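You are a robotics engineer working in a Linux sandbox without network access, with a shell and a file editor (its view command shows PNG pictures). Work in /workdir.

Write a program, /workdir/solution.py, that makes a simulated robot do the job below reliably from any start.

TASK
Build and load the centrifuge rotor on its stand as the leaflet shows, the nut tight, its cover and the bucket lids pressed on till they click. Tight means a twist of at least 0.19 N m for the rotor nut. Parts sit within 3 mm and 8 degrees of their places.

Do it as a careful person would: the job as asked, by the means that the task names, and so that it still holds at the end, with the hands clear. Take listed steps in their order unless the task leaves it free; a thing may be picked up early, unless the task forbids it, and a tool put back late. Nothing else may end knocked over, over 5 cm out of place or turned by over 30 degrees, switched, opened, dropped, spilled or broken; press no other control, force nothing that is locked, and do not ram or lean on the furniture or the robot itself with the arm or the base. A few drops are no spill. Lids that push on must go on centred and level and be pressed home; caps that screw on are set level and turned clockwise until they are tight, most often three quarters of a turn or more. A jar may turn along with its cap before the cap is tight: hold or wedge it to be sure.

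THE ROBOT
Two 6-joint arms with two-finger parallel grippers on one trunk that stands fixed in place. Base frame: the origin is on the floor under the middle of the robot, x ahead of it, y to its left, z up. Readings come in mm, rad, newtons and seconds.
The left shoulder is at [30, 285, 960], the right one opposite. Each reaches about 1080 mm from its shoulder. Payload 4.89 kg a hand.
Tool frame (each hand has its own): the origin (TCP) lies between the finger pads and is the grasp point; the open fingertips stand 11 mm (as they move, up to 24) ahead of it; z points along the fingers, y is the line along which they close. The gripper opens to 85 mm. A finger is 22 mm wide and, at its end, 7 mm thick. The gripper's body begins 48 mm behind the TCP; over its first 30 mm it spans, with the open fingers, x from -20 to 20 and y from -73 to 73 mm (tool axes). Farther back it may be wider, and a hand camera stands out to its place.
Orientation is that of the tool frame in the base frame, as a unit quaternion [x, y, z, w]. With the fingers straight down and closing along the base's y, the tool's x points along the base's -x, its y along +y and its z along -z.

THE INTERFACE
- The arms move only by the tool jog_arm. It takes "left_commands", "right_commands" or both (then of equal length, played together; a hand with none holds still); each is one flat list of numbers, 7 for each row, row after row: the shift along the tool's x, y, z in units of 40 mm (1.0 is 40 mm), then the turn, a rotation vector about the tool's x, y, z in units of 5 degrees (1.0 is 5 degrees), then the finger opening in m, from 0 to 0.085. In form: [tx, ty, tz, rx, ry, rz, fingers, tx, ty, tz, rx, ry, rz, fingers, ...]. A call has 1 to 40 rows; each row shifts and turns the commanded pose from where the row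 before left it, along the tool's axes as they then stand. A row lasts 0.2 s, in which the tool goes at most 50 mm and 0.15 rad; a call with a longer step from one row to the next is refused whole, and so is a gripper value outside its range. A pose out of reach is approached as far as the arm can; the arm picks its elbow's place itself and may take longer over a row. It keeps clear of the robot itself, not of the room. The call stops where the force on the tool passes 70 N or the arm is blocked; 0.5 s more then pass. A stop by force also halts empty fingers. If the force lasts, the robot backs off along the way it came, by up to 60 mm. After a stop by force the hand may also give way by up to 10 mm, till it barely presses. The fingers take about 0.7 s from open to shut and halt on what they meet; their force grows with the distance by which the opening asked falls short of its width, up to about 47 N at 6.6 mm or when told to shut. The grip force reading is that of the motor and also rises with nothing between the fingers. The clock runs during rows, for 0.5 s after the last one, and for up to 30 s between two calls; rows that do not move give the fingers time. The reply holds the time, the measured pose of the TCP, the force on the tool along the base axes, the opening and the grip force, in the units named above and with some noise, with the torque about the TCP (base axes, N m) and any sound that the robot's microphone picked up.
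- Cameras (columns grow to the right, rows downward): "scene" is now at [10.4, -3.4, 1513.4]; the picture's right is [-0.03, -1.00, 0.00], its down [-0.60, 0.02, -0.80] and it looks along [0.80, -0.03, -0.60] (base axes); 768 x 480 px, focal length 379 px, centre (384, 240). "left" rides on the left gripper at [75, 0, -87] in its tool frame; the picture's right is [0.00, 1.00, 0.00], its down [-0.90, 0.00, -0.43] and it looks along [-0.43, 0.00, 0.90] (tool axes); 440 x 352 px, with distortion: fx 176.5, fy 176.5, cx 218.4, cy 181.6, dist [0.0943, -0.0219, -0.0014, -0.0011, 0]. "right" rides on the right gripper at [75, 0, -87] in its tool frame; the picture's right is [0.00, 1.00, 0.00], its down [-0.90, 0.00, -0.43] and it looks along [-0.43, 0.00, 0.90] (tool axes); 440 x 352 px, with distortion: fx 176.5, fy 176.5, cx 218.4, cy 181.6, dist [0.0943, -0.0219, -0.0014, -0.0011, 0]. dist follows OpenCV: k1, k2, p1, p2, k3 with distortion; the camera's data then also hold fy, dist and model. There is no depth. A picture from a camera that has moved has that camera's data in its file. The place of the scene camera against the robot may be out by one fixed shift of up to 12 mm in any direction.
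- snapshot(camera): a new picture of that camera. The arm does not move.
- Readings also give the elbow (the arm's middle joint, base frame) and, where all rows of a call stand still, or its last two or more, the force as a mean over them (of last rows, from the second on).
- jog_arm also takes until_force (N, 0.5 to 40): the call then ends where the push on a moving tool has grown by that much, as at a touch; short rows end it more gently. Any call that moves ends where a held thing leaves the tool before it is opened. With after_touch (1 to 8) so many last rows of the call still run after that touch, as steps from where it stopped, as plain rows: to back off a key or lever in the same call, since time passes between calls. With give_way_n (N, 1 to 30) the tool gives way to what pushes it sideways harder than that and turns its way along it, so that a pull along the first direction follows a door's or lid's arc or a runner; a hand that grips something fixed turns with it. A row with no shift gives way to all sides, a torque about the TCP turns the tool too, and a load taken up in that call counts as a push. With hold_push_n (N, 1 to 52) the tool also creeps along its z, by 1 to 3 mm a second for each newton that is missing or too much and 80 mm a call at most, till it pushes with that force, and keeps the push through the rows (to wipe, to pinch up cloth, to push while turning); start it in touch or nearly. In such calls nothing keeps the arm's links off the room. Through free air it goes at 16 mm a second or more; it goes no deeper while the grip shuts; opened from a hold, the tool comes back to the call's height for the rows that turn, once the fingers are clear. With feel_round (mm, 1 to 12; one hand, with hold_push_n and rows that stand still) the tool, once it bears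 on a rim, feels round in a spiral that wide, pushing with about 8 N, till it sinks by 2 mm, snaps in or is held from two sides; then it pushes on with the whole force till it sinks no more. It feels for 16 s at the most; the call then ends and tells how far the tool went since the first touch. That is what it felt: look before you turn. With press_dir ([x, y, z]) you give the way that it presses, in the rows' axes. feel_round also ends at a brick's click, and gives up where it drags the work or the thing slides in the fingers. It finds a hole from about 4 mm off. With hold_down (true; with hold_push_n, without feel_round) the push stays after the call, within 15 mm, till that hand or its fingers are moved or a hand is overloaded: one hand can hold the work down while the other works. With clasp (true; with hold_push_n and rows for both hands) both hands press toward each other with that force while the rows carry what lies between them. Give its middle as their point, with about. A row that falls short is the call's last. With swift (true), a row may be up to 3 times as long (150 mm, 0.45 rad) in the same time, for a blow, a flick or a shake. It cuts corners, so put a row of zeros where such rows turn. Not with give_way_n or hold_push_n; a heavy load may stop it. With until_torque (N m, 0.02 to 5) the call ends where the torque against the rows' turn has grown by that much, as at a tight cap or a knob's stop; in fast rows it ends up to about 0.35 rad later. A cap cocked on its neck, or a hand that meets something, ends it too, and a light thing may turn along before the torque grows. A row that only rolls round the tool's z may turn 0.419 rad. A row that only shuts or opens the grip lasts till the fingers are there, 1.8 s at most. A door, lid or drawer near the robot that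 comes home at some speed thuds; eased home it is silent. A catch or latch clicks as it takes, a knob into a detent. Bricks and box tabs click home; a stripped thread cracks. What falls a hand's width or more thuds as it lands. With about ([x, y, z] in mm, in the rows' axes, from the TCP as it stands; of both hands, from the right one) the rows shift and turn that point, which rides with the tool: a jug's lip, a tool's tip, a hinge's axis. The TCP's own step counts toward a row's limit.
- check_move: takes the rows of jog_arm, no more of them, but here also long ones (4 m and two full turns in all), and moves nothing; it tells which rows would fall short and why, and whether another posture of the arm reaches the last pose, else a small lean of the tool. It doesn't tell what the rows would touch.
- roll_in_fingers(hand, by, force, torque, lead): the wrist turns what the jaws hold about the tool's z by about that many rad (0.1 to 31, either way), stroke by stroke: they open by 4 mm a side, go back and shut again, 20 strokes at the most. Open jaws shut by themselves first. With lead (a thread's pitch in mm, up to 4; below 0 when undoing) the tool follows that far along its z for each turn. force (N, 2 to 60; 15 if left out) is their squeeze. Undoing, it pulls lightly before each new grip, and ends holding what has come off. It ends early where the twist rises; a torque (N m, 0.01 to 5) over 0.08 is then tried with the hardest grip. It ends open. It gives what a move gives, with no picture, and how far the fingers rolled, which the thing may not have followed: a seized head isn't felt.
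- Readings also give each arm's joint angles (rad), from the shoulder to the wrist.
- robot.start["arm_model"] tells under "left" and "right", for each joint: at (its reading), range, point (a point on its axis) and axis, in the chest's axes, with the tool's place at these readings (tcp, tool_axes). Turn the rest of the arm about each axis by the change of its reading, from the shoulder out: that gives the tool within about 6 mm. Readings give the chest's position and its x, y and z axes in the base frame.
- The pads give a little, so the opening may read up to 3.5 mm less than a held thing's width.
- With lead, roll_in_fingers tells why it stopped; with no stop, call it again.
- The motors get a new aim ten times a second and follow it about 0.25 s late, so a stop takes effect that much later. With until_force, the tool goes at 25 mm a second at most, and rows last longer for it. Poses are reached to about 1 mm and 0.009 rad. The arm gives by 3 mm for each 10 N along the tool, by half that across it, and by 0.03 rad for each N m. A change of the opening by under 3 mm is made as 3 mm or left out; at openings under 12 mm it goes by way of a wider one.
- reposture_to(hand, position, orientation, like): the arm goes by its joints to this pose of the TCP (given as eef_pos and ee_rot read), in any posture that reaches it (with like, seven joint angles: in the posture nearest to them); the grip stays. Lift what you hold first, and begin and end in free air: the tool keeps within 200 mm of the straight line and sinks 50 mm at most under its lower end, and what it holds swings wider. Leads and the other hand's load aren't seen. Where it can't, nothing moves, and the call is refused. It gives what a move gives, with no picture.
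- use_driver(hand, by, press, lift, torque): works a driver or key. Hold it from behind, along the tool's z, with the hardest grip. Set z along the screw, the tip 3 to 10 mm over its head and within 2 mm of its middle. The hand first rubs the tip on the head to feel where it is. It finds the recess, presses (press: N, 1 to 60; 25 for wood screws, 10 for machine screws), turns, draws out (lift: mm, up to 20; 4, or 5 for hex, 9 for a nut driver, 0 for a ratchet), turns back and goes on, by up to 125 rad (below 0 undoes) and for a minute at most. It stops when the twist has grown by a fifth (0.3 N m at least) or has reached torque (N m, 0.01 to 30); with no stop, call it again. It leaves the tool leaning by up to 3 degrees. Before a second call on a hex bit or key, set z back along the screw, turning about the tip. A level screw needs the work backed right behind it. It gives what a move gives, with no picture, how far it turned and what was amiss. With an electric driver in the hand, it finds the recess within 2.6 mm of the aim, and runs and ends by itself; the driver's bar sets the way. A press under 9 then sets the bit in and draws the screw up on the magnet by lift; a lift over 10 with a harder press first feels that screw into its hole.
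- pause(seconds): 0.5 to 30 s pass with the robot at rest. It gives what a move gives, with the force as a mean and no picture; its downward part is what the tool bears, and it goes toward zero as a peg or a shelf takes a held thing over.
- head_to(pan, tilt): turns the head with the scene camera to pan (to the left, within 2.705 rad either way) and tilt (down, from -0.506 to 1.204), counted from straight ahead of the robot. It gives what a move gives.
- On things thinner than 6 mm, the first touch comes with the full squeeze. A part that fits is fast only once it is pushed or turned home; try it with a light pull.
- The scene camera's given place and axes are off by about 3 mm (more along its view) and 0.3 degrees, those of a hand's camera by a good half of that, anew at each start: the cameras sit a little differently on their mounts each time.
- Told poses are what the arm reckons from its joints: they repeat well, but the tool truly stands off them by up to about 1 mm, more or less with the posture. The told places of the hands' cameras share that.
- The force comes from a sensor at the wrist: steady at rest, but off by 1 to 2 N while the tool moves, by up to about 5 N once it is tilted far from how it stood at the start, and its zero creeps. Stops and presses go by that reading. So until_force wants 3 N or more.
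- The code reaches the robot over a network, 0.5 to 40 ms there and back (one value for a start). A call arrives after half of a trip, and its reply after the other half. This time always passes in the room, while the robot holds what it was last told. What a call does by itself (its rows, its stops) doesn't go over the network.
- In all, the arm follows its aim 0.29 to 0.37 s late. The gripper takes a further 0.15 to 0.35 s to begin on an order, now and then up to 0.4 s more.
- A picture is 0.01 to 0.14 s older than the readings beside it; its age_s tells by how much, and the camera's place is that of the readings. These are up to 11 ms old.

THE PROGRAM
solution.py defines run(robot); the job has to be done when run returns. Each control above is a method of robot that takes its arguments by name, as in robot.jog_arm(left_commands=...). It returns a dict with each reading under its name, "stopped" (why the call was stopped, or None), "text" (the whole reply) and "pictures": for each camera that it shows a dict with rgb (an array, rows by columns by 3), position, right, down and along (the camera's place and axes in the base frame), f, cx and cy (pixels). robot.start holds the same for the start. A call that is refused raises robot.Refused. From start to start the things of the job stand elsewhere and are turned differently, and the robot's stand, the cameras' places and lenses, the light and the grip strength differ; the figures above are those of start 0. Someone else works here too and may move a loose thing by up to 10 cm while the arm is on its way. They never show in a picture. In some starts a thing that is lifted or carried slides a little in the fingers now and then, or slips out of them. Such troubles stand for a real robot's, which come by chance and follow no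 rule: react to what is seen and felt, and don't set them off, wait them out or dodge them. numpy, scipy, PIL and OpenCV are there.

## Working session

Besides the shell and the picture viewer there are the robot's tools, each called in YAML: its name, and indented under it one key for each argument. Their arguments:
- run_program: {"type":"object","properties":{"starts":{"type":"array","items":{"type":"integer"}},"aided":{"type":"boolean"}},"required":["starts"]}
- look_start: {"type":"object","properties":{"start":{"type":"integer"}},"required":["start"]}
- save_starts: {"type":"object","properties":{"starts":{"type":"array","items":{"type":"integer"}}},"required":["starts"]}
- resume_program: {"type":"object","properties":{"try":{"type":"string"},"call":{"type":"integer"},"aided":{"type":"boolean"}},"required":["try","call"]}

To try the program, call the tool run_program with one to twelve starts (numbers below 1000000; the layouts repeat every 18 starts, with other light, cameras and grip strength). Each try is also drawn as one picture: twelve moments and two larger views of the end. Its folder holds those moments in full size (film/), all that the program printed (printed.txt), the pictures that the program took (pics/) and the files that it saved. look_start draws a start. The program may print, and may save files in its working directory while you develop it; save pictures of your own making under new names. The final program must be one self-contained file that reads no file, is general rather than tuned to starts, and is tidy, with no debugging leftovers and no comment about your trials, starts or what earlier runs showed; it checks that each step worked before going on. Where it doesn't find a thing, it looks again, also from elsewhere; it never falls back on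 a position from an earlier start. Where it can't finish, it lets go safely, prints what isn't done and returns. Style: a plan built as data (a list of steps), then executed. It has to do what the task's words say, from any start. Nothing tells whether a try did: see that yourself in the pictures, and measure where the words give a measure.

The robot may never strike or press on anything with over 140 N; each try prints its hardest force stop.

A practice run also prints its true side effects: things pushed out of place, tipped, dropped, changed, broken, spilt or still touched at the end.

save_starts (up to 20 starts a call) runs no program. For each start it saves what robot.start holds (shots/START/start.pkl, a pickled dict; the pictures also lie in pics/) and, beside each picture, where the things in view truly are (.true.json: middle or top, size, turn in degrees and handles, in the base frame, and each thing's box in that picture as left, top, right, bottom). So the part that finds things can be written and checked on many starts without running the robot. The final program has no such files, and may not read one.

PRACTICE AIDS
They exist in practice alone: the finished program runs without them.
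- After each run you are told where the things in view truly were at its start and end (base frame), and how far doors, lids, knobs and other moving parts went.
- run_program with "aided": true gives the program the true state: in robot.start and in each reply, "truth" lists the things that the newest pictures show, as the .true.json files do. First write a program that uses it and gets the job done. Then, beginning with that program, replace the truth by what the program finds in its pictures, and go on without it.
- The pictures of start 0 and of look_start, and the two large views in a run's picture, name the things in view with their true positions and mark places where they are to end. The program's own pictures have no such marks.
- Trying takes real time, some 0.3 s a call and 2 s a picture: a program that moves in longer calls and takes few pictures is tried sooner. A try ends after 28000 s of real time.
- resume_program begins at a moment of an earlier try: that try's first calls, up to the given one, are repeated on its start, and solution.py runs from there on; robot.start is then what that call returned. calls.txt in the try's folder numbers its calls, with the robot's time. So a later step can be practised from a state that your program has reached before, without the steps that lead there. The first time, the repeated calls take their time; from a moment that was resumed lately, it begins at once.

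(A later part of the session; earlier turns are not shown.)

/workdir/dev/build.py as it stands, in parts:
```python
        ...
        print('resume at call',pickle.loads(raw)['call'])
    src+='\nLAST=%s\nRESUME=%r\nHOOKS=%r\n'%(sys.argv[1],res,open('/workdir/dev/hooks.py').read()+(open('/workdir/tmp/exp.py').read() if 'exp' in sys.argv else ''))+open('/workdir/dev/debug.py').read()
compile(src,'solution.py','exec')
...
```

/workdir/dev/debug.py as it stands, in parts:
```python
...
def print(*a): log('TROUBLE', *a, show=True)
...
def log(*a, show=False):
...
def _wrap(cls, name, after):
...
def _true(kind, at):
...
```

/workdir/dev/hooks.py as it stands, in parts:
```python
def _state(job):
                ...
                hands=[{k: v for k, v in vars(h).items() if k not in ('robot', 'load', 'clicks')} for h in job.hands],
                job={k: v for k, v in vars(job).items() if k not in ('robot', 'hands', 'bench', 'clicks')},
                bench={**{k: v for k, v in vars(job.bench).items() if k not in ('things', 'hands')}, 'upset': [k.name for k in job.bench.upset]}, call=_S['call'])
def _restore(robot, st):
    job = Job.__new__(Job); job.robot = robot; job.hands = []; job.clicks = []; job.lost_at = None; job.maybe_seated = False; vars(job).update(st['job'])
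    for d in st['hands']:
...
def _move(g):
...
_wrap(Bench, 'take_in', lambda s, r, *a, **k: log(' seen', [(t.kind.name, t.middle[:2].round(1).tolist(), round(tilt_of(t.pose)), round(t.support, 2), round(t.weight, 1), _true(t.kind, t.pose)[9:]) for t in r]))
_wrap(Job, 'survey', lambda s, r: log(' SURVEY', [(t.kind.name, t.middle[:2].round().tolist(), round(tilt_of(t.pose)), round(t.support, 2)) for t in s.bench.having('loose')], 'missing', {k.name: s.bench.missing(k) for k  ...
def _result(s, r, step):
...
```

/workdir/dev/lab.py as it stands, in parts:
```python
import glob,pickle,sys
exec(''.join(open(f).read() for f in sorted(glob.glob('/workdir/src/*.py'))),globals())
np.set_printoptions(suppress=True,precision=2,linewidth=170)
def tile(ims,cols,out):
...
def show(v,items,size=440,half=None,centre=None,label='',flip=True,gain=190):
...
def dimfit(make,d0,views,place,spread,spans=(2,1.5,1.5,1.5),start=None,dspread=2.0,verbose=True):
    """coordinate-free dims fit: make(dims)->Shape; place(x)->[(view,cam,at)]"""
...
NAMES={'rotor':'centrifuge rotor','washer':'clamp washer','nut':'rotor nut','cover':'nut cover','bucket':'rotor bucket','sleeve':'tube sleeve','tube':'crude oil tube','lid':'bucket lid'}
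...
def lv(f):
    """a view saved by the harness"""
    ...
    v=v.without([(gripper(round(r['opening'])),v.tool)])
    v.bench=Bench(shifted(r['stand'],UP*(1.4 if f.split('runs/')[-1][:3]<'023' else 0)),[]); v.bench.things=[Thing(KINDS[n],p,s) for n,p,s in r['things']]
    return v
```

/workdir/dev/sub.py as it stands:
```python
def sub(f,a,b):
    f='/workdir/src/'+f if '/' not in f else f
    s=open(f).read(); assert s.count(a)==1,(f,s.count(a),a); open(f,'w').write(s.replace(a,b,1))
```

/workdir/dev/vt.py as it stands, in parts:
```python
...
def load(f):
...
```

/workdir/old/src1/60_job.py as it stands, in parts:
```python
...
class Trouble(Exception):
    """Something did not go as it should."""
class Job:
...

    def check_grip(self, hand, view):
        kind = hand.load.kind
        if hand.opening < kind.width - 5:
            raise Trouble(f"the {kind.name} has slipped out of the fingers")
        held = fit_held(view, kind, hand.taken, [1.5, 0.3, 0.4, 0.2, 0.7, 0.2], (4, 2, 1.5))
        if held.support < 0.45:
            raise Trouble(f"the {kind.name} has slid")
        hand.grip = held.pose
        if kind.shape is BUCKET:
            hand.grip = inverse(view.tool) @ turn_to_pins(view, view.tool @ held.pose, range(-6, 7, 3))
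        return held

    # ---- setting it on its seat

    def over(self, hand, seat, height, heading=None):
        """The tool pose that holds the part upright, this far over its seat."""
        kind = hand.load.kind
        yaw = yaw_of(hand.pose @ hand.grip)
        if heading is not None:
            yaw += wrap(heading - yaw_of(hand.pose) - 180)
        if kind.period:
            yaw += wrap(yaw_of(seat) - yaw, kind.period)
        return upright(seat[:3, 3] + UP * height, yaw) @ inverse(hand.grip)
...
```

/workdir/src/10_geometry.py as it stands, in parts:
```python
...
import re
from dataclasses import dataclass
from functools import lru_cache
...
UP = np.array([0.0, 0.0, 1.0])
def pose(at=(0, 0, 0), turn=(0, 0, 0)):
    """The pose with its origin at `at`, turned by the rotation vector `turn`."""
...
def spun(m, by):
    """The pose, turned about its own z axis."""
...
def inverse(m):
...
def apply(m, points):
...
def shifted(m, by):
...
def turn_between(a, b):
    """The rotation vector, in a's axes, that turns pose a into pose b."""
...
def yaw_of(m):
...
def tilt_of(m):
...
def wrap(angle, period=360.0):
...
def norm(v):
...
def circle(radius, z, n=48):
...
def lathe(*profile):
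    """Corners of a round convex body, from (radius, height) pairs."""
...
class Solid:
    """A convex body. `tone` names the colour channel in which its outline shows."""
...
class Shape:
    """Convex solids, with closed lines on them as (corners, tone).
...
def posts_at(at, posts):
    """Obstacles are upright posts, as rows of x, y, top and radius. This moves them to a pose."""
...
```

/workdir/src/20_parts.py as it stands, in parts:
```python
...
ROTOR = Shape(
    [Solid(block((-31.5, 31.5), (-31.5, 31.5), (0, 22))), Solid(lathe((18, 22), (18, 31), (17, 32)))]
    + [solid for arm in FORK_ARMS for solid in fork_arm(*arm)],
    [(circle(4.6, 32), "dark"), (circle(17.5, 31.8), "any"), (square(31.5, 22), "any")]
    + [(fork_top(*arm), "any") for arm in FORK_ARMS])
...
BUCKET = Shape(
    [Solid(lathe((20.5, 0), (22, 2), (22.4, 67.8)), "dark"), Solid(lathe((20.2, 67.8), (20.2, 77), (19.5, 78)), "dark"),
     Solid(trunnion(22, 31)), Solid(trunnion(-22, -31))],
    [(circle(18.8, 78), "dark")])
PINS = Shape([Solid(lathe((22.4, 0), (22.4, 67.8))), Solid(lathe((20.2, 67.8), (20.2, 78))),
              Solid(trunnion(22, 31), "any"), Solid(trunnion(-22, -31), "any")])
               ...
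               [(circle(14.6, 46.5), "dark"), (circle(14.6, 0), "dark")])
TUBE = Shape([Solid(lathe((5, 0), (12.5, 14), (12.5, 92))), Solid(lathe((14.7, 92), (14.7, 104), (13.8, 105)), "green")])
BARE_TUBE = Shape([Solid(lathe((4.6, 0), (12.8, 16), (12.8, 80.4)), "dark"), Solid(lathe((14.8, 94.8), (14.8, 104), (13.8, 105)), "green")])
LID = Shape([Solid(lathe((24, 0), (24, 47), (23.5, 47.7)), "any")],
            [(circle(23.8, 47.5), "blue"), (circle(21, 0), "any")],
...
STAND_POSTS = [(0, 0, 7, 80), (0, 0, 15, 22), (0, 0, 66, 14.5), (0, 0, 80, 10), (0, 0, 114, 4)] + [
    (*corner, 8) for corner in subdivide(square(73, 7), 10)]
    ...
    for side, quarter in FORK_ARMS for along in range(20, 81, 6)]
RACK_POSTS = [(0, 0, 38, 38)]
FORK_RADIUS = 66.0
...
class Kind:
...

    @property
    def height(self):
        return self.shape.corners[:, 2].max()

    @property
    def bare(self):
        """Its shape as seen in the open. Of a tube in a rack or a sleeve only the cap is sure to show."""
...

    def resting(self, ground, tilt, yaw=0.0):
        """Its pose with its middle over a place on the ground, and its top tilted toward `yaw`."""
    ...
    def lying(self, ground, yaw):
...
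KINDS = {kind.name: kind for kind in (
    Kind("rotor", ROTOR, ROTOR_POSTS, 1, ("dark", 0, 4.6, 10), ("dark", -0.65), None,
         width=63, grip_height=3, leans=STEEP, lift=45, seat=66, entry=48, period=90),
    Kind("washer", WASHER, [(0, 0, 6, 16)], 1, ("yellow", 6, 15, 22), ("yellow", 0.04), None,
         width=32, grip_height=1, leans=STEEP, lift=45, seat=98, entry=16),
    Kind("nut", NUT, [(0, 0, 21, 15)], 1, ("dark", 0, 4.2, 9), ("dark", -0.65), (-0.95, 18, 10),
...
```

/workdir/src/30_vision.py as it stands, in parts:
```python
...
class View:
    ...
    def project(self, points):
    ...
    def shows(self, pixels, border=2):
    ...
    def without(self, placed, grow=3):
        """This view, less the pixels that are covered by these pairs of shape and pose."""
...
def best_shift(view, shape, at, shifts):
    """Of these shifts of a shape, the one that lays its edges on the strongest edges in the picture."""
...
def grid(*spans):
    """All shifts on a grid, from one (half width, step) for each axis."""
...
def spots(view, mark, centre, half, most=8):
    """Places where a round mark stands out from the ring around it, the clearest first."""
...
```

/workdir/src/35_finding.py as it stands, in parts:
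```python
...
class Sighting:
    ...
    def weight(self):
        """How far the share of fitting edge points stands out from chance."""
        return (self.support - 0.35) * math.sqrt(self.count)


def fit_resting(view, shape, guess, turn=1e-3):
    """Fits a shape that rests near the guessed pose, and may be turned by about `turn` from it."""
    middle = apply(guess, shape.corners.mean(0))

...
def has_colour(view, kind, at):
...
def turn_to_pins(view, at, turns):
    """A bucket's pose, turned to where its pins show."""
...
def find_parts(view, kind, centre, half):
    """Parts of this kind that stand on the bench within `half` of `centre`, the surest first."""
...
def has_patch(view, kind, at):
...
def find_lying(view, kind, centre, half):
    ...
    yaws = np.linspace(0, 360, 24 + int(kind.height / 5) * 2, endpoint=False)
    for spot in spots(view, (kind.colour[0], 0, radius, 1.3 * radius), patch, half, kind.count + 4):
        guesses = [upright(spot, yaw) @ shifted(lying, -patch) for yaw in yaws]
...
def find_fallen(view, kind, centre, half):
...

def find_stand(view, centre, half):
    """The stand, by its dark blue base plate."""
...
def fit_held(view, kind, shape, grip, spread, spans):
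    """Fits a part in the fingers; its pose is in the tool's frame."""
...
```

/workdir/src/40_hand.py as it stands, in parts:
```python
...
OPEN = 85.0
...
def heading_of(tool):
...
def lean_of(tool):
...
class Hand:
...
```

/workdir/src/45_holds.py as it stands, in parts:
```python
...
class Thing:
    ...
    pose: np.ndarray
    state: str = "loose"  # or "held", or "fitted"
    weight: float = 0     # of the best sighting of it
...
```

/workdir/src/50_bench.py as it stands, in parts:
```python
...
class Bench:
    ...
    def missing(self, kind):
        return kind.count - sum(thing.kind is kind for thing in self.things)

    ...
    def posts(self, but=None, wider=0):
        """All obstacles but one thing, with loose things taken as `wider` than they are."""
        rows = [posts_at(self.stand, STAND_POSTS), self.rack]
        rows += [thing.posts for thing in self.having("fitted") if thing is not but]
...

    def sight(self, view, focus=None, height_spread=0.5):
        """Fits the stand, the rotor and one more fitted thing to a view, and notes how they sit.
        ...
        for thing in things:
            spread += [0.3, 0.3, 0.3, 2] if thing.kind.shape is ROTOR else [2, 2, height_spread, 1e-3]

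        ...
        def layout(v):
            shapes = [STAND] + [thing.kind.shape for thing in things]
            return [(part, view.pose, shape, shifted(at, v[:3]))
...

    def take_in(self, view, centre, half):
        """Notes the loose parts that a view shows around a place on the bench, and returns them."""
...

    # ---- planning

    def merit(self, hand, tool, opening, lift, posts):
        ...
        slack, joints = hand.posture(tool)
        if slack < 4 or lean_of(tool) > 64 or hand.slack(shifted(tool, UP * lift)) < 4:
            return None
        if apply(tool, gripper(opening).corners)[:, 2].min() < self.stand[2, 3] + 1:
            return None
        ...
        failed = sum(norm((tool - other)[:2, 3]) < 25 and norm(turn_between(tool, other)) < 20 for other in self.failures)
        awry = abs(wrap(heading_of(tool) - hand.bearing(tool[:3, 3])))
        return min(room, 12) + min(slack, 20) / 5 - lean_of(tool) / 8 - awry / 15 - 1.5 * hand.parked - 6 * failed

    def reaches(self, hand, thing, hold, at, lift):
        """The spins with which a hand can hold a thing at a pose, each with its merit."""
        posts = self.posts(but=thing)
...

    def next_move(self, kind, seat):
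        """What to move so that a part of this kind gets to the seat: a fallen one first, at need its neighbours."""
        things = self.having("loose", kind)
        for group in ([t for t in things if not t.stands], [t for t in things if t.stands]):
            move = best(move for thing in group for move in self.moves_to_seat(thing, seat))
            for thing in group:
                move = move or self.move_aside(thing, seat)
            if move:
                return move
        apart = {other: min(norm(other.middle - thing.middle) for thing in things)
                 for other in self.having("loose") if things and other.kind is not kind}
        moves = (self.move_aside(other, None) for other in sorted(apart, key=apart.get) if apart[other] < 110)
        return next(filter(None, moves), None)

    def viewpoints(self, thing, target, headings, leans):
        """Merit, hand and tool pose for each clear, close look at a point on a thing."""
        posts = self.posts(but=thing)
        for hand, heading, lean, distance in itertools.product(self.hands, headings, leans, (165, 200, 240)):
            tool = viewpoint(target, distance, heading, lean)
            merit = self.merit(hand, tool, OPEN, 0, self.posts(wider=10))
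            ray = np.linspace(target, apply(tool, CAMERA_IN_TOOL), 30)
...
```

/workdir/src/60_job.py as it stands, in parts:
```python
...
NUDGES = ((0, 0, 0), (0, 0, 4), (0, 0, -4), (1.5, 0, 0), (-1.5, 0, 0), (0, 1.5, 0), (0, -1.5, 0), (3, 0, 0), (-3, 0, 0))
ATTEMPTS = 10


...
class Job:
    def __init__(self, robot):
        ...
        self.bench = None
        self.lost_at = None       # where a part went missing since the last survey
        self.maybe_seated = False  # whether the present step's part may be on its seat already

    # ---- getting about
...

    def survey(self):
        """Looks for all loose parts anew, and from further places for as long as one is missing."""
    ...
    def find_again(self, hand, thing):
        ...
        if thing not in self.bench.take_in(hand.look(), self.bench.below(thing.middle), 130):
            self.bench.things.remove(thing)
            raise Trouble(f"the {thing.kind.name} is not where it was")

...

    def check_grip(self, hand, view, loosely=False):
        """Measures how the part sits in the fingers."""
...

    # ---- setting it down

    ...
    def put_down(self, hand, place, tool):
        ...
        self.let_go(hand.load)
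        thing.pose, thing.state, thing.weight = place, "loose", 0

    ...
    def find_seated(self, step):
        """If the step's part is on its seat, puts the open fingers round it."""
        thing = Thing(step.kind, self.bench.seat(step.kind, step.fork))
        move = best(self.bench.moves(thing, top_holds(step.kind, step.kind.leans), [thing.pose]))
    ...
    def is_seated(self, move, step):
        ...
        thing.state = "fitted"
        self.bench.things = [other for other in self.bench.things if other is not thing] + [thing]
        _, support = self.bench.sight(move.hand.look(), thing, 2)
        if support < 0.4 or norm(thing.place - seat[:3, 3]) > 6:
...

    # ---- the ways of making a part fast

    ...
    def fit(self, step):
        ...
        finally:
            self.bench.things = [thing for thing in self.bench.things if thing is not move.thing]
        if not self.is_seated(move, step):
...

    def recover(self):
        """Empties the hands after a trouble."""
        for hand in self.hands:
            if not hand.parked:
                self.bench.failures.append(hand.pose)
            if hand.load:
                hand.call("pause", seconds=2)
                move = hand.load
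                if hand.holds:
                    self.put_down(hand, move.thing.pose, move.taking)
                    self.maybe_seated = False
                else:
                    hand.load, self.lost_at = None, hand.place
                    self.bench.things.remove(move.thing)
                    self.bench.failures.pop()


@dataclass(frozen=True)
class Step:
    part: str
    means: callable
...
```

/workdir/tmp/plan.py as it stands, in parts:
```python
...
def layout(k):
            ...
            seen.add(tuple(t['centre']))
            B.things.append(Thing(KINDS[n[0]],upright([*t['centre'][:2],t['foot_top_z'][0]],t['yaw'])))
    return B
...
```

View /workdir/tmp/a.png

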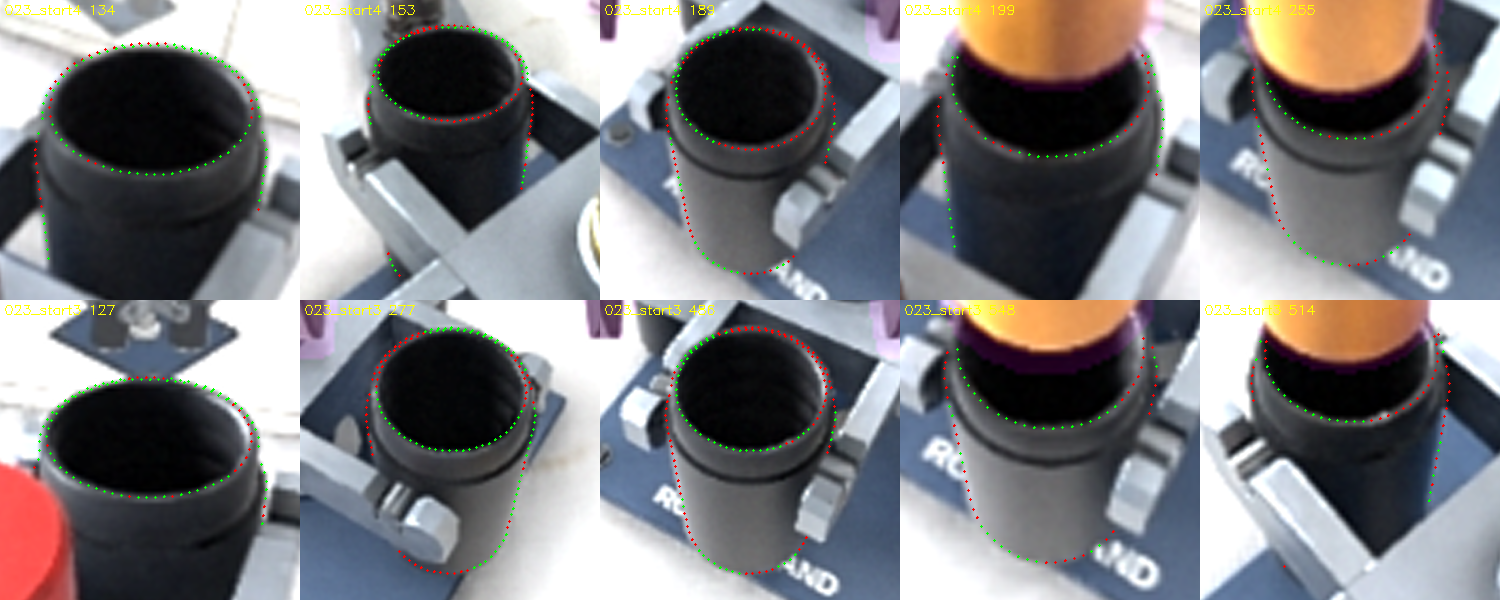

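```bash
cd /workdir && cat > tmp/e.py <<'EOF'
import sys; sys.path.insert(0,'dev')
from sub import sub
P='20_parts.py'
sub(P,'''PINS = Shape(''','''BUCKET_MOUTH = Shape([Solid(lathe((20.2, 68), (20.2, 78)))], [(circle(18.4, 78), "dark")])
PINS = Shape(''')
sub(P,'''TUBE = Shape([Solid(lathe((5, 0), (12.5, 14), (12.5, 92))), Solid(lathe((14.7, 92), (14.7, 104), (13.8, 105)), "green")])
BARE_TUBE = Shape([Solid(lathe((4.6, 0), (12.8, 16), (12.8, 80.4)), "dark"), Solid(lathe((14.8, 94.8), (14.8, 104), (13.8, 105)), "green")])
''','''TUBE_CAP = Solid(lathe((14.8, 94.5), (14.8, 104), (13.8, 105)), "green")
TUBE = Shape([Solid(lathe((5.5, 0), (14, 16), (14, 94.5))), TUBE_CAP])
BARE_TUBE = Shape([Solid(lathe((4.6, 0), (12.8, 16), (12.8, 80.4)), "dark"), TUBE_CAP])
''')
sub(P,'''    def resting(self''','''    @property
    def seated(self):
        """Its shape as seen on the stand. A bucket's sides do not show against the stand's plate."""
        return BUCKET_MOUTH if self.shape is BUCKET else self.shape

    def resting(self''')
sub(P,'''RACK_POSTS =''','''# The leaflet leans back behind the stand.
LEAFLET_POSTS = [(220 + back, aside, 1.4 * back + 10, 20) for back in range(10, 190, 25) for aside in range(-330, 331, 30)]
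RACK_POSTS =''')
B='50_bench.py'
sub(B,'def sight(self, view, focus=None, height_spread=0.5):','def sight(self, view, focus=None):')
sub(B,'[2, 2, height_spread, 1e-3]','[1.5, 1.5, 0.3, 1e-3]')
sub(B,'[thing.kind.shape for thing in things]','[thing.kind.seated for thing in things]')
sub(B,'posts_at(self.stand, STAND_POSTS)','posts_at(self.stand, STAND_POSTS + LEAFLET_POSTS)')
sub('60_job.py','move.hand.look(), thing, 2)','move.hand.look(), thing)')
EOF
python3 tmp/e.py; sed -i "s/UP\*(1.4 if/UP*(0.8 if/" dev/lab.py; cat > tmp/t5.py <<'EOF'
import sys,time; sys.path.insert(0,'dev')
import lab
from lab import *
def truth(v,name,c):
    ts=[t for t in v.r['truth'] or [] if t['name']==NAMES[name]]
    return min((np.array(t['centre']) for t in ts),key=lambda t:norm(t-c),default=c*np.nan)
cases=[('023_start4',c,f) for c,f in ((134,0),(153,1),(171,3),(189,2),(199,0),(221,1),(238,3),(255,2))]+[('023_start3',c,f) for c,f in ((127,0),(145,1),(277,3),(486,2),(497,0),(514,1),(531,3),(548,2))]
for r in (18.8,18.4,18.0):
    lab.BUCKET_MOUTH=Shape([Solid(lathe((20.2, 68), (20.2, 78)))], [(circle(r, 78), "dark")]); out=[]
    for run,c,fork in cases:
        v=lv(glob.glob('runs/%s*/v%04d.pkl'%(run,c))[0]); B=v.bench
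        at=B.seat(KINDS['bucket'],fork); t=B.fitted('bucket',at); t.pose=at
        if v.r['load']: v=v.without([(KINDS[v.r['load']].shape,v.tool@v.r['grip'])])
        sh,sup=B.sight(v,t); out.append([sup,*(truth(v,'bucket',t.middle)-t.middle)[:2],*(truth(v,'bucket',t.middle)-at[:3,3])[:2]])
    out=np.array(out); print(r,'sup',out[:,0],'\n  err',out[:,1:].mean(0),out[:,1:].std(0))
# tubes in hand
for run in ('023_start4','023_start3','016_start5'):
  for f in sorted(glob.glob('runs/%s/v*.pkl'%run)):
    r=pickle.load(open(f,'rb'))
    if r['load']!='tube': continue
    v=lv(f); kind=KINDS['tube']; row=[]
    for shape in (TUBE,BARE_TUBE):
        sunk,_=best_shift(v,shape,v.tool@r['grip'],grid((0,1),(0,1),(6,.5))-UP*5)
        s=fit_held(v,kind,shape,r['grip'],[1.5,.3,.4,.2,.7,.2],(4,2,1.5)); at=v.tool@s.pose; m=apply(at,UP*52.5)
        row.append('%.1f %.2f/%d %s tilt %.1f'%(sunk[2],s.support,s.count,(truth(v,'tube',m)-m).round(1),tilt_of(at)))
    print(f[5:15],f[-8:-4],' | '.join(row))
EOF
python3 tmp/t5.py
```

```text
18.8 sup [0.82 0.67 0.87 0.67 0.94 0.84 1.   0.89 0.77 0.77 0.78 0.62 0.86 0.81 0.93 0.84] 
  err [-1.02 -0.38 -0.59  0.19] [0.57 0.76 0.68 0.48]
18.4 sup [0.85 0.73 0.84 0.77 0.97 0.9  1.   1.   0.85 0.88 0.71 0.81 1.   0.93 0.96 0.83] 
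  err [-0.6  -0.3  -0.59  0.19] [0.55 0.67 0.68 0.48]
18.0 sup [0.85 0.84 0.62 0.87 0.91 0.93 1.   1.   0.88 0.79 0.75 0.89 0.97 0.9  1.   0.86] 
  err [-0.22 -0.15 -0.59  0.19] [0.61 0.59 0.68 0.48]
023_start4 0283 -1.0 0.50/36 [ 0.5 -0.6  0.2] tilt 0.0 | 0.0 0.70/94 [ 0.7 -0.2  0.1] tilt 0.2
023_start4 0285 -1.0 0.51/37 [ 1.8 -0.6  0.5] tilt 0.3 | -11.0 0.67/94 [ 0.4  0.7 -0.3] tilt 0.2
023_start4 0300 -0.5 0.51/37 [ 2.  -0.1 -0.2] tilt 0.0 | 0.0 0.80/79 [ 1.   0.3 -0.8] tilt 0.7
023_start4 0302 -0.5 0.53/38 [ 1.4 -0.5 -0.4] tilt 0.2 | 0.5 0.57/77 [ 0.2 -0.3 -0.9] tilt 0.4
023_start4 0317 -1.0 0.50/38 [ 0.7  0.4 -0.5] tilt 0.0 | 0.0 0.74/88 [ 1.1  0.8 -0.7] tilt 0.4
023_start4 0319 -1.0 0.51/37 [ 1.3 -1.3  0.2] tilt 0.7 | 0.5 0.71/85 [-0.5 -0.2 -0.4] tilt 0.8
023_start4 0336 -1.0 0.51/37 [1.8 0.5 0.2] tilt 0.2 | 0.0 0.84/89 [-0.   0.8 -0.5] tilt 0.2
023_start4 0338 -1.0 0.49/37 [ 1.8 -0.9  0.2] tilt 0.2 | 1.0 0.57/86 [-0.2 -0.1 -0.4] tilt 0.4
023_start3 0287 -4.0 0.48/31 [ 0.9 -0.6 -0.5] tilt 0.0 | 0.0 0.83/142 [ 0.8  0.2 -0.5] tilt 0.5
023_start3 0299 -1.5 0.50/34 [ 0.7 -0.6 -0.9] tilt 0.2 | 0.0 0.67/113 [ 0.5 -0.5 -0.9] tilt 0.2
023_start3 0312 -4.0 0.48/31 [ 1.4 -0.2 -0.5] tilt 0.0 | -0.5 0.77/142 [ 1.5  0.2 -0.5] tilt 0.2
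023_start3 0326 -2.5 0.47/32 [ 0.8  0.3 -1.2] tilt 0.1 | -2.0 0.60/136 [ 0.8  0.3 -1.2] tilt 0.2
023_start3 0563 -11.0 0.21/34 [ -0.5 -10.6  -1.6] tilt 88.1 | 1.0 0.48/106 [  0.3 -10.7  -2.1] tilt 88.3
023_start3 0565 1.0 0.23/35 [ 3.7 -0.8  8.7] tilt 0.4 | -9.0 0.60/96 [ 2.9 -1.1  8.7] tilt 0.7
023_start3 0643 1.0 0.53/34 [ 1.5 -1.  -1.7] tilt 88.0 | -1.0 0.43/141 [ 1.5 -0.1 -1.8] tilt 88.0
023_start3 0645 0.0 0.94/34 [ 3.1 -1.4 -1.7] tilt 0.4 | 0.0 0.71/143 [ 3.8 -1.9 -1.8] tilt 0.9
023_start3 0703 1.0 0.63/82 [ 1.8 -2.4 -1.1] tilt 86.8 | 0.0 0.55/184 [ 1.8 -2.4 -1.1] tilt 86.8
016_start5 0271 -0.5 0.50/36 [0.9 0.3 1.6] tilt 0.0 | 0.5 0.60/102 [1.  0.4 1.5] tilt 0.1
016_start5 0273 -0.5 0.51/35 [-0.4  0.3  1.5] tilt 0.4 | 0.5 0.70/97 [-1.   0.1  1.7] tilt 0.7
016_start5 0288 0.0 0.50/36 [-0.  -0.   1.8] tilt 0.0 | 0.0 0.83/75 [ 0.5 -0.2  1.7] tilt 0.4
016_start5 0290 -0.5 0.50/36 [-0.6 -0.1  1.1] tilt 0.3 | 1.0 0.55/73 [-0.6 -0.   1.1] tilt 0.3
016_start5 0308 0.0 0.49/37 [-0.5  0.3  1.3] tilt 0.0 | 0.5 0.84/88 [ 0.3 -0.4  1.1] tilt 0.7
016_start5 0310 -0.5 0.51/37 [1.8 0.1 1.8] tilt 0.3 | 1.0 0.65/88 [0.3 0.3 1. ] tilt 0.6
016_start5 0327 0.0 0.51/39 [-0.   1.1  1. ] tilt 0.0 | 0.5 0.68/80 [0.7 1.  0.8] tilt 0.8
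016_start5 0329 -0.5 0.51/39 [0.  0.6 1.2] tilt 0.2 | 1.0 0.60/77 [-0.7  0.7  1.3] tilt 0.9
```

```bash
cd /workdir && cat > tmp/t6.py <<'EOF'
import sys,time; sys.path.insert(0,'dev')
import lab
from lab import *
kind=KINDS['tube']
def make(d): return Shape([Solid(lathe((d[0], d[1]), (d[2], d[3]), (d[2], d[4])), "dark"),Solid(lathe((d[5], d[6]), (d[5], 104), (d[5]-d[7], 105)), "green")])
d0=[4.6,0,12.8,16,80,14.8,93,1]
ims=[]
for mode,cases in (('lying',[('023_start3',c) for c in (579,581,665,667,679)]+[('022',235),('022',237)]),('held',[('023_start4',c) for c in (283,300,317,336)]+[('023_start3',c) for c in (287,299,312)])):
    V=[];P=[]
    for run,c in cases:
        v=lv(glob.glob('runs/%s*/v%04d.pkl'%(run,c))[0]); V.append(v)
        if mode=='held': P.append(v.tool@v.r['grip']); continue
        t=min((t for t in v.bench.having('loose',kind) if not t.stands),key=lambda t:norm(t.middle-v.tool[:3,3]))
        at=kind.lying(np.array([*t.middle[:2],900]),math.degrees(math.atan2(t.pose[1,2],t.pose[0,2])))
        at=shifted(at,best_shift(v,BARE_TUBE,at,grid((10,1),(10,1),(0,1)))[0]); P.append(fit_resting(v,BARE_TUBE,at,5).pose)
    place=lambda x:[(v,v.pose,shifted(p@pose(UP*52,[0,0,0])@pose(turn=[x[5*k+3],x[5*k+4],0])@pose(UP*-52),x[5*k:5*k+3])) for k,(v,p) in enumerate(zip(V,P))]
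    d,x=dimfit(make,d0,V,place,([3,3,.4,1,1] if mode=='lying' else [.7,.7,.5,.5,.5])*len(V),verbose=False); print(mode,d)
    ims+=[show(v,[(make(d),at)],300) for v,_,at in place(x)[:5]]
tile(ims,5,'tmp/a.png')
EOF
python3 tmp/t6.py
```

```text
lying [ 4.69  0.1  12.8  16.55 80.23 15.05 92.82  1.28]
held [ 4.95  1.19 13.   15.78 80.31 14.64 91.43  0.72]
```

View /workdir/tmp/a.png

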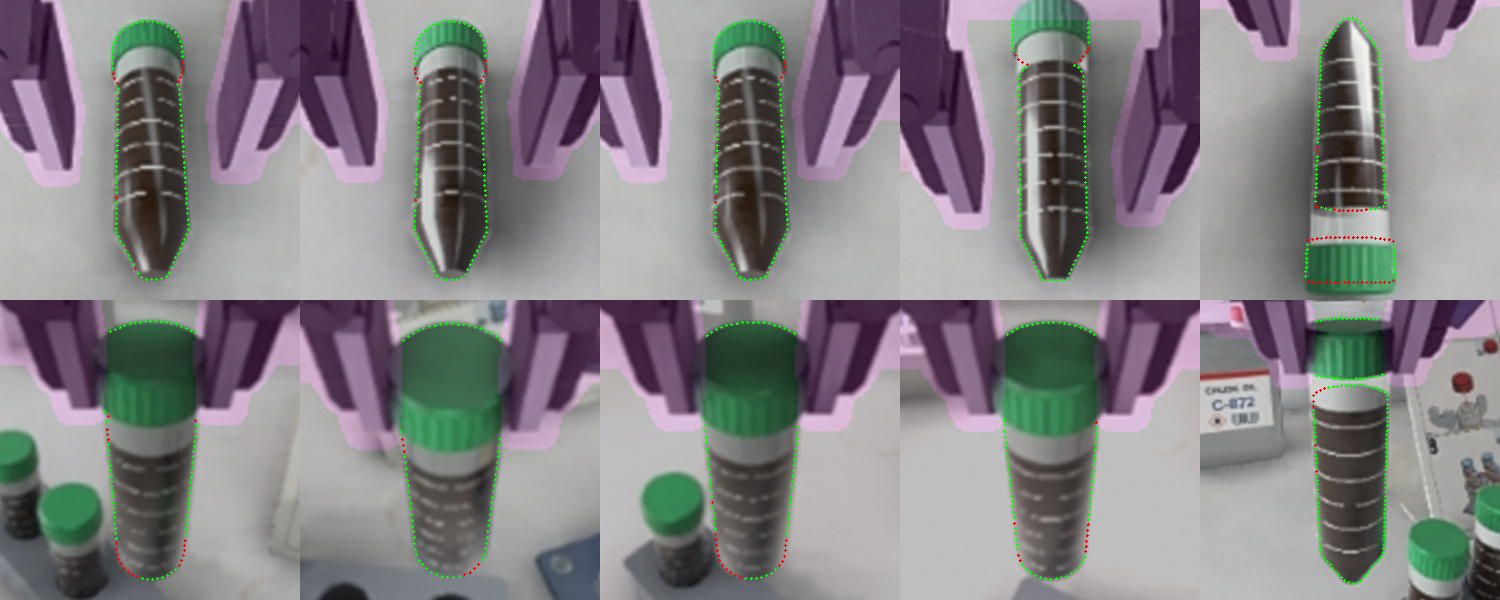

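```bash
cd /workdir && cat > tmp/e.py <<'EOF'
import sys; sys.path.insert(0,'dev')
from sub import sub
def cut(f,a,b,new):
    f='/workdir/src/'+f; s=open(f).read(); i=s.index(a); j=s.index(b,i); open(f,'w').write(s[:i]+new+s[j:])
P='20_parts.py'
sub(P,'lathe((14.8, 94.5), (14.8, 104), (13.8, 105))','lathe((14.7, 92), (14.7, 104), (13.8, 105))')
sub(P,'(14, 16), (14, 94.5)','(13.8, 16), (13.8, 92)')
sub(P,'(12.8, 80.4)','(12.8, 79.5)')
sub(P,'circle(18.4, 78)','circle(18.2, 78)')
F='35_finding.py'
sub(F,'''        return (self.support - 0.35) * math.sqrt(self.count)
''','''        return (self.support - 0.35) * math.sqrt(self.count)

    @property
    def sure(self):
        return self.weight >= 3 or self.support >= 0.72
''')
sub(F,'1.3 * radius), patch, half, kind.count + 4)','1.3 * radius), patch, half, kind.count + 8)')
sub(F,'''def find_stand(view''','''def find_near(view, kind, at):
    """A part that is still about where it was."""
    stands = tilt_of(at) < 20
    shape = kind.shape if stands else kind.bare
    shift, _ = best_shift(view, shape, at, grid((5, 1), (5, 1), (0, 1)))
    sighting = fit_resting(view, shape, shifted(at, shift), 1e-3 if stands and shape is not ROTOR else 4)
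    sighting.pose[2, 3] = at[2, 3]
    coloured = has_colour(view, kind, sighting.pose) if stands else has_patch(view, kind, sighting.pose)
    return [sighting] if sighting.count >= 20 and sighting.support >= 0.5 and (coloured or sighting.weight > 5) else []


def find_stand(view''')
H='45_holds.py'
cut(H,'    state: str = "loose"','    @property\n    def place','''    state: str            # "unsure", "loose", "held" or "fitted"
    weight: float = 0     # of the best sighting of it
    support: float = 0
    studied: bool = False  # whether it has been looked at from the side, where it now is

''')
sub(H,'''    @property
    def points(self)''','''    @property
    def vague(self):
        """Whether it takes a look from the side to tell which way it points."""
        return not self.studied and (self.kind.shape is BUCKET or not self.stands)

    @property
    def points(self)''')
B='50_bench.py'
sub(B,'''        return kind.count - sum(thing.kind is kind for thing in self.things)''','''        return kind.count > sum(thing.kind is kind and thing.state != "unsure" for thing in self.things)

    def forget(self, *things):
        self.things = [thing for thing in self.things if thing not in things]''')
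cut(B,'    def take_in(self','    # ---- planning','''    def take_in(self, view, centre, half, expected=None):
        """Notes the loose parts that a view shows around a place on the bench, and returns them."""
        view = view.without(self.built())
        wanted = {kind: kind.count - len(self.having("fitted", kind) + self.having("held", kind)) for kind in KINDS.values()}
        sightings = [(sighting.weight, kind, sighting) for kind in wanted if wanted[kind]
                     for sighting in find_parts(view, kind, centre, half)]
        sightings += [(0.9 * sighting.weight, kind, sighting) for kind in self.upset if wanted[kind]
                      for sighting in find_fallen(view, kind, centre, half)]
        if expected:
            sightings += [((1.5 if expected.studied else 1) * sighting.weight, expected.kind, sighting)
                          for sighting in find_near(view, expected.kind, expected.pose)]
        covered, seen = np.zeros_like(view.free), []
        for _, kind, sighting in sorted(sightings, key=lambda entry: -entry[0]):
            ahead, aside, _ = apply(inverse(self.stand), apply(sighting.pose, UP * kind.height / 2))
            mask = view.mask(kind.bare, sighting.pose)
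            if not wanted[kind] or ahead > 260 or max(abs(ahead), abs(aside)) < 80 or (mask & covered).sum() > 0.5 * mask.sum():
                continue
            wanted[kind] -= 1
            covered |= mask
            seen.append(self.note(kind, sighting))
        return seen

    def note(self, kind, sighting):
        seen = Thing(kind, sighting.pose, "unsure")
        known = self.having("loose", kind) + self.having("unsure", kind)
        thing = min(known, key=lambda t: norm(t.middle - seen.middle), default=None)
        if thing is None or norm(thing.middle - seen.middle) > 28:
            thing = seen
            self.things.append(thing)
        if kind.period and thing.stands and seen.stands:
            seen.pose = spun(seen.pose, kind.period * round((yaw_of(thing.pose) - yaw_of(seen.pose)) / kind.period))
        if sighting.weight >= 0.85 * thing.weight:
            thing.studied &= norm(thing.middle - seen.middle) < 6 and norm(turn_between(thing.pose, seen.pose)) < 12
            thing.pose, thing.weight, thing.support = seen.pose, sighting.weight, sighting.support
        if sighting.sure:
            thing.state = "loose"
        return thing

''')
sub(B,'''        if slack < 4 or lean_of(tool) > 64 or hand.slack(shifted(tool, UP * lift)) < 4:
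            return None
''','''        awry = abs(wrap(heading_of(tool) - hand.bearing(tool[:3, 3])))
        across = (self.stand[1, 3] - tool[1, 3]) * hand.mirror[1]
        if slack < 4 or lean_of(tool) > 64 or awry > 125 or across > 260 or hand.slack(shifted(tool, UP * lift)) < 4:
            return None
''')
sub(B,'''        awry = abs(wrap(heading_of(tool) - hand.bearing(tool[:3, 3])))
        return min(room''','''        return min(room''')
cut(B,'    def next_move(self','    def viewpoints','''    def next_move(self, kind, seat):
        """The move that gets a part of this kind on toward the seat; a fallen one comes first."""
        things = self.having("loose", kind)
        for group in ([t for t in things if not t.stands], [t for t in things if t.stands]):
            move = best(move for thing in group for move in self.moves_to_seat(thing, seat))
            for thing in group:
                move = move or self.move_aside(thing, seat)
            if move:
                return move
        return None

    def make_room(self, kind):
        """A move that takes a neighbour away from the parts of this kind."""
        things = self.having("loose", kind)
        apart = {other: min(norm(other.middle - thing.middle) for thing in things) for other in self.having("loose")
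                 if things and other.kind is not kind and not (other.kind.raised and other.stands)}
        moves = (self.move_aside(other, None) for other in sorted(apart, key=apart.get) if apart[other] < 110)
        return next(filter(None, moves), None)

''')
J='60_job.py'
cut(J,'    def survey(self):','    def check_grip','''    def search(self, kind):
        """Looks for a missing part from further and further places, and then closely at whatever might be it."""
        bench = self.bench
        bench.upset.add(kind)
        bench.forget(*bench.having("unsure", kind))
        near = (0, 0, 0) if self.lost_at is None else self.lost_at - bench.stand[:3, 3]
        self.lost_at = None
        stations = [(hand, station) for hand in self.hands for station in SURVEY[hand.side] + SEARCH[hand.side]]
        for hand, station in sorted(stations, key=lambda pair: norm(np.subtract(pair[1][0], near)[:2]) + 150 * pair[0].parked):
            if bench.missing(kind):
                self.look_from(hand, *station)
        for thing in sorted(bench.having("unsure", kind), key=lambda t: -t.weight)[:5]:
            if bench.missing(kind):
                with suppress(Trouble):
                    self.study(thing)
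        if not bench.having("loose", kind) and bench.having("unsure", kind):
            max(bench.having("unsure", kind), key=lambda t: (t.studied, t.weight)).state = "loose"

    def find_again(self, hand, thing):
        view = hand.look()
        thing.weight = 0
        if thing not in self.bench.take_in(view, self.bench.below(thing.middle), 130, thing):
            self.bench.forget(thing)
            raise Trouble(f"the {thing.kind.name} is not where it was")
        return view

    def study(self, thing):
        """Looks at a thing from the side: a bucket with one of its pins facing the camera, a lying part across its axis."""
        for _ in range(3):
            before = thing.pose
            yaw = math.degrees(math.atan2(*before[1::-1, 0 if thing.stands else 2]))
            headings = [yaw + side + off for side in (-90, 90) for off in (-12, 0, 12)]
            choices = [*self.bench.viewpoints(thing, headings, (20, 28, 36) if thing.stands else (0, 12, 24))]
            choices = choices or [*self.bench.viewpoints(thing, range(-90, 91, 30), (0, 15, 30, 45))]
            if not choices:
                break
            _, hand, tool = max(choices, key=lambda choice: choice[0])
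            hand.asked = OPEN
            self.travel(hand, tool)
            view = self.find_again(hand, thing)
            if thing.stands and thing.kind.shape is BUCKET:
                thing.pose = turn_to_pins(view, thing.pose, range(-90, 90, 3))
            if norm(turn_between(before, thing.pose)) < 12:
                break
        thing.studied = True

    # ---- taking a part

    def fetch(self, kind, seat):
        """Takes a part of this kind in hand, ready to be set on the seat."""
        bench = self.bench
        for _ in range(12):
            if self.lost_at is not None or not bench.having("loose", kind):
                self.search(kind)
            move = bench.next_move(kind, seat)
            vague = [thing for thing in ([move.thing] if move else bench.having("loose", kind)) if thing.vague]
            if vague:
                self.study(vague[0])
                continue
            move = self.move = move or bench.make_room(kind)
            if move is None:
                break
            self.take(move)
            if move.goal is seat:
                return move
            self.put_down(move.hand, move.goal, move.setting)
        bench.forget(*bench.having("loose", kind))
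        raise Trouble("none is found that the fingers can get at")

    def take(self, move):
        hand, thing, hold, kind = move.hand, move.thing, move.hold, move.thing.kind
        planned, was_vague = move.taking, thing.vague
        hand.asked = hold.opening
        above = headroom(planned, hold, thing.points)
        self.travel(hand, shifted(planned, above))
        self.find_again(hand, thing)
        goal = move.taking
        if thing.vague and not was_vague or norm(turn_between(planned, goal)) > 20:
            raise Trouble(f"the {kind.name} is not as it was")
        if self.bench.merit(hand, goal, hold.opening, kind.lift, self.bench.posts(but=thing) - [0, 0, 0, 1]) is None:
            raise Trouble(f"there is no room for the fingers beside the {kind.name}")
        hand.move(shifted(goal, above), step=10)
        if not hand.move(goal, step=5, until_force=8):
            hand.move(shifted(goal, above), step=10)
            raise Trouble(f"the fingers met something beside the {kind.name}")
        hand.trim(goal)
        hand.set_fingers(0)
        if abs(hand.opening - hold.width + 0.5) > 3:
            hand.set_fingers(hold.opening)
            hand.move(shifted(goal, above), step=10)
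            raise Trouble(f"the fingers missed the {kind.name}")
        if kind.raised and thing.stands:
            self.bench.rack = np.vstack([self.bench.rack, posts_at(thing.pose, RACK_POSTS)])
        move.taken = move.grip = inverse(hand.pose) @ thing.pose
        move.grip[1, 3] -= apply(move.grip, UP * kind.height / 2)[1]
        hand.load, thing.state = move, "held"
        hand.move(shifted(hand.pose, UP * 8), step=3, still=0)
        hand.rise(kind.lift - 8, step=12)
        self.check_grip(hand, hand.look())
        move.taken = move.grip

''')
cut(J,'    def check_grip','    # ---- setting it down','''    def check_grip(self, hand, view):
        """Measures how the part sits in the fingers, and whether it has slid down in them."""
        move, kind = hand.load, hand.load.thing.kind
        shape = kind.shape if move.thing.stands else kind.bare
        if not hand.holds:
            raise Trouble("it has slipped out of the fingers")
        at = view.tool @ move.taken
        held = fit_held(view, kind, shape, move.taken, FIRM, (4, 2, 1.5))
        sunk, _ = best_shift(view, shape, at, grid((0, 1), (0, 1), (6, 0.5)) - UP * 5)
        guesses = [(sunk, FIRM, 0)] if sunk[2] < -2.5 else []
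        if held.support < 0.55:
            guesses += [(best_shift(view, shape, at, grid((8, 1), (0, 1), (8, 1)) @ view.tool[:3, :3].T)[0], ASKEW, 0.1)]
        for shift, spread, margin in guesses:
            slid = fit_held(view, kind, shape, inverse(view.tool) @ shifted(at, shift), spread, (4, 3, 2, 1.5))
            if slid.support > held.support + margin:
                held, move.taken = slid, slid.pose
        if held.support < 0.35:
            raise Trouble("it sits askew in the fingers")
        move.grip = held.pose
        return held

''')
sub(J,'''ATTEMPTS = 10
''','''# How far a part in the fingers is expected to be shifted along, and turned about, the tool's axes.
FIRM, ASKEW = (1.5, 0.3, 0.4, 0.2, 0.7, 0.2), (3, 0.5, 3, 1, 6, 1)
ATTEMPTS = 16
''')
sub(J,'''        self.lost_at = None       # where a part went missing since the last survey
''','''        self.move = None           # the one that is under way
        self.lost_at = None        # where a part went missing that has not been looked for yet
''')
sub(J,'''        thing.pose, thing.state, thing.weight = place, "loose", 0''','''        thing.pose, thing.state, thing.weight, thing.studied = place, "loose", 0, False''')
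sub(J,'''thing = Thing(step.kind, self.bench.seat(step.kind, step.fork))''','''thing = Thing(step.kind, self.bench.seat(step.kind, step.fork), "fitted")''')
sub(J,'''        self.bench.things.remove(thing)
        move.goal, move.setting''','''        self.bench.forget(thing)
        move.goal, move.setting''')
cut(J,'        self.bench.things = [other for other','    # ---- the ways','''        self.bench.forget(thing)
        self.bench.things.append(thing)
        _, support = self.bench.sight(move.hand.look(), thing)
        if support < 0.45 or norm(thing.place - seat[:3, 3]) > 5:
            self.bench.forget(thing)
        return thing in self.bench.things

''')
sub(J,'''            self.bench.things = [thing for thing in self.bench.things if thing is not move.thing]''','''            self.bench.forget(move.thing)''')
cut(J,'    def recover(self):','@dataclass(frozen=True)\nclass Step','''    def recover(self):
        """Empties the hand after a trouble, and notes what not to try in the same way again."""
        move, self.move = self.move, None
        if move is None:
            return
        hand = move.hand
        if hand.load:
            hand.call("pause", seconds=1)
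        if hand.load and not hand.holds:
            hand.load, self.lost_at = None, hand.place
            self.bench.forget(move.thing)
            return
        self.bench.failures.append(hand.pose if hand.load else move.taking)
        if hand.load:
            self.move, self.maybe_seated = move, False
            self.put_down(hand, move.thing.pose, move.taking)
            self.move = None


''')
sub(B,'''    def viewpoints(self, thing, target, headings, leans):
        """Merit, hand and tool pose for each clear, close look at a point on a thing."""
        posts = self.posts(but=thing)
''','''    def viewpoints(self, thing, headings, leans):
        """Merit, hand and tool pose for each clear, close look at a thing."""
        posts = self.posts(but=thing)
        target = thing.middle + UP * 15 * thing.stands
''')
sub('10_geometry.py','from dataclasses import','from contextlib import suppress\nfrom dataclasses import')
sub(J,'''        self.maybe_seated = False
        self.clicks.clear()''','''        self.move, self.maybe_seated = None, False
        self.clicks.clear()''')
h='/workdir/dev/hooks.py'
sub(h,"_wrap(Job, 'survey', lambda s, r: log(' SURVEY', [(t.kind.name, t.middle[:2].round().tolist(), round(tilt_of(t.pose)), round(t.support, 2)) for t in s.bench.having('loose')], 'missing', {k.name: s.bench.missing(k) for k in KINDS.values() if s.bench.missing(k)}))",
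"_wrap(Job, 'search', lambda s, r, kind: log(' SURVEY', [(t.state[0], t.middle[:2].round().tolist(), round(tilt_of(t.pose)), round(t.support, 2), round(t.weight, 1)) for t in s.bench.things if t.kind is kind and t.state != 'fitted'], 'missing', s.bench.missing(kind)))\n_wrap(Job, 'study', lambda s, r, t: log(' studied', t.state, t.middle.round(), round(tilt_of(t.pose)), t.support, _true(t.kind, t.pose)))\n_wrap(Bench, 'make_room', lambda s, g, *a: log(' choose ROOM', _move(g)))")
sub(h,"('robot', 'hands', 'bench', 'clicks')","('robot', 'hands', 'bench', 'clicks', 'move')")
sub(h,"job.lost_at = None;","job.lost_at = job.move = None;")
sub('/workdir/tmp/plan.py',"t['yaw'])))","t['yaw']),'loose'))")
EOF
python3 tmp/e.py; cat > tmp/t7.py <<'EOF'
import sys,time; sys.path.insert(0,'dev')
from lab import *
for c in (226,234,236,242,245,250,390,403,406,409,579,581,655,665,667):
    v=lv('runs/023_start3/v%04d.pkl'%c); B=v.bench; kind=KINDS['bucket' if c<500 else 'tube']; B.upset={kind}; t0=time.time()
    exp=min(B.having('loose',kind),key=lambda t:norm(t.middle-v.tool[:3,3])) if c>400 else None
    if exp: exp.studied=True
    seen=B.take_in(v,B.below(exp.middle if exp else v.tool[:3,3]),130 if exp else 330,exp)
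    print(c,'%.1fs'%(time.time()-t0),[(t.state[0],t is exp,t.middle[:2].round().tolist(),round(tilt_of(t.pose)),round(math.degrees(math.atan2(*t.pose[1::-1,2]))),round(t.support,2),round(t.weight,1)) for t in seen if t.kind is kind])
EOF
python3 tmp/t7.py; time python3 tmp/plan.py 3 4 7 | cut -c1-700
```

```text
226 1.5s [('l', False, [650.0, -526.0], 90, 90, 0.68, 3.3)]
234 2.3s [('u', False, [1072.0, 136.0], 90, -133, 0.55, 1.6)]
236 2.9s [('l', False, [1072.0, 137.0], 90, -134, 0.5, 1.3)]
242 1.1s [('l', False, [649.0, -511.0], 0, 0, 0.95, 6.8)]
245 2.0s [('u', False, [925.0, 244.0], 90, -64, 0.56, 2.3)]
250 1.1s [('l', False, [649.0, -510.0], 0, 0, 0.82, 5.1)]
390 1.1s [('l', False, [1023.0, -141.0], 90, 45, 0.95, 4.0)]
403 1.8s [('l', True, [1023.0, -140.0], 90, 46, 0.78, 4.2)]
406 0.9s [('l', True, [1022.0, -141.0], 90, -135, 0.65, 3.6)]
409 1.7s [('l', True, [1023.0, -140.0], 90, 46, 0.79, 4.4)]
579 0.5s [('l', True, [716.0, 331.0], 88, -44, 0.88, 5.7)]
581 0.2s [('l', True, [645.0, 576.0], 88, 0, 0.9, 5.9)]
655 0.2s [('l', True, [644.0, 576.0], 88, -1, 0.76, 3.8)]
665 0.2s [('l', True, [711.0, 326.0], 88, -45, 0.89, 5.8)]
667 0.2s [('l', True, [645.0, 576.0], 88, 0, 0.89, 5.7)]
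3 rL l0 h17> l0 h0(25) wL l0 h-23> l0 h-30(23) nL l0 h-32> l0 h-30(24) cL l3 h-33> l3 h-30(24) bR l28 h94> l28 h20(11) bR l24 h32> l24 h49(13) bR l12 h-2> l12 h29(17) bR l20 h11> l20 h80(13) sL l16 h-39> l16 h-19(19) sR l20 h15> l20 h49(16) sR l8 h6> l8 h29(21) sR l8 h-1> l8 h29(19) tL l20 h-24> l20 h-19(20) tL l8 h-24> l8 h-19(22) tL l16 h-4> l16 h-30(20) tL l8 h-4> l8 h-30(22) l? l? l? l? 33
4 rL l0 h-2> l0 h0(26) wL l0 h-28> l0 h-30(23) nL l0 h-31> l0 h-30(24) cL l10 h-7> l10 h-30(21) bR l24 h-32> l24 h29(13) bR l24 h2> l24 h0(12) bR l8 h10> l8 h9(19) bR l8 h-53> l8 h39(14) sL l16 h-34> l16 h-19(19) sR l20 h33> l20 h49(15) sR l8 h6> l8 h29(20) sR l8 h-1> l8 h29(19) tL l20 h23> l20 h-19(18) tL l8 h14> l8 h-19(22) tL l16 h23> l16 h-30(18) tL l16 h-6> l16 h-30(20) l? l? l? l? 34
7 rL l0 h-3> l0 h0(27) wL l0 h-27> l0 h-30(22) nL l0 h-16> l0 h-30(24) cL l3 h-43> l3 h-30(23) bR l24 h-41> l24 h29(13) bR l24 h46> l24 h49(12) bR l8 h8> l8 h29(20) bR l16 h-19> l16 h89(11) sL l16 h-44> l16 h-19(18) sR l20 h15> l20 h49(16) sR l8 h19> l8 h29(21) sR l8 h2> l8 h29(19) tL l20 h22> l20 h-19(18) tL l8 h13> l8 h-19(22) tL l16 h22> l16 h-30(18) tL l12 h2> l12 h-30(20) l? l? l? l? 32
real	1m40.657s
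user	1m38.802s
sys	0m0.165s
```

```bash
cd /workdir && cat > tmp/t8.py <<'EOF'
import sys,time; sys.path.insert(0,'dev')
from lab import *
kind=KINDS['bucket']; at=kind.lying(np.array([1022.5,-141,900]),45); ims=[]
for c in (224,226,229,231,234,236,239,242,245,247,250,253,255):
    try: v=lv('runs/023_start3/v%04d.pkl'%c)
    except: continue
    B=v.bench; w=v.without(B.built()); m=apply(at,UP*39)
    if not w.shows(w.project(m[None]))[0]: continue
    cen=B.below(v.tool[:3,3]); patch=apply(kind.lying(cen,0),UP*39)
    sp=spots(w,('dark',0,42,55),patch,330,30); d=np.linalg.norm(sp-m,axis=1)
    s=find_near(w,kind,at)
    print(c,'rel',(m-cen)[:2],'spot rank',d.argmin(),round(d.min()),has_patch(w,kind,at),[(x.support,x.count) for x in s])
    ims.append(show(w,[(BUCKET,at)],300,label=str(c)))
tile(ims,5,'tmp/a.png')
EOF
python3 tmp/t8.py
```

```text
224 rel [162.  108.5] spot rank 1 19 True []
226 rel [281.3  87.7] spot rank 1 20 False []
229 rel [ 251.8 -440.3] spot rank 2 363 True [(0.8913043478260869, 46)]
234 rel [132.7 -83.2] spot rank 2 17 False []
247 rel [ 211.2 -361.3] spot rank 0 234 True [(1.0, 32)]
```

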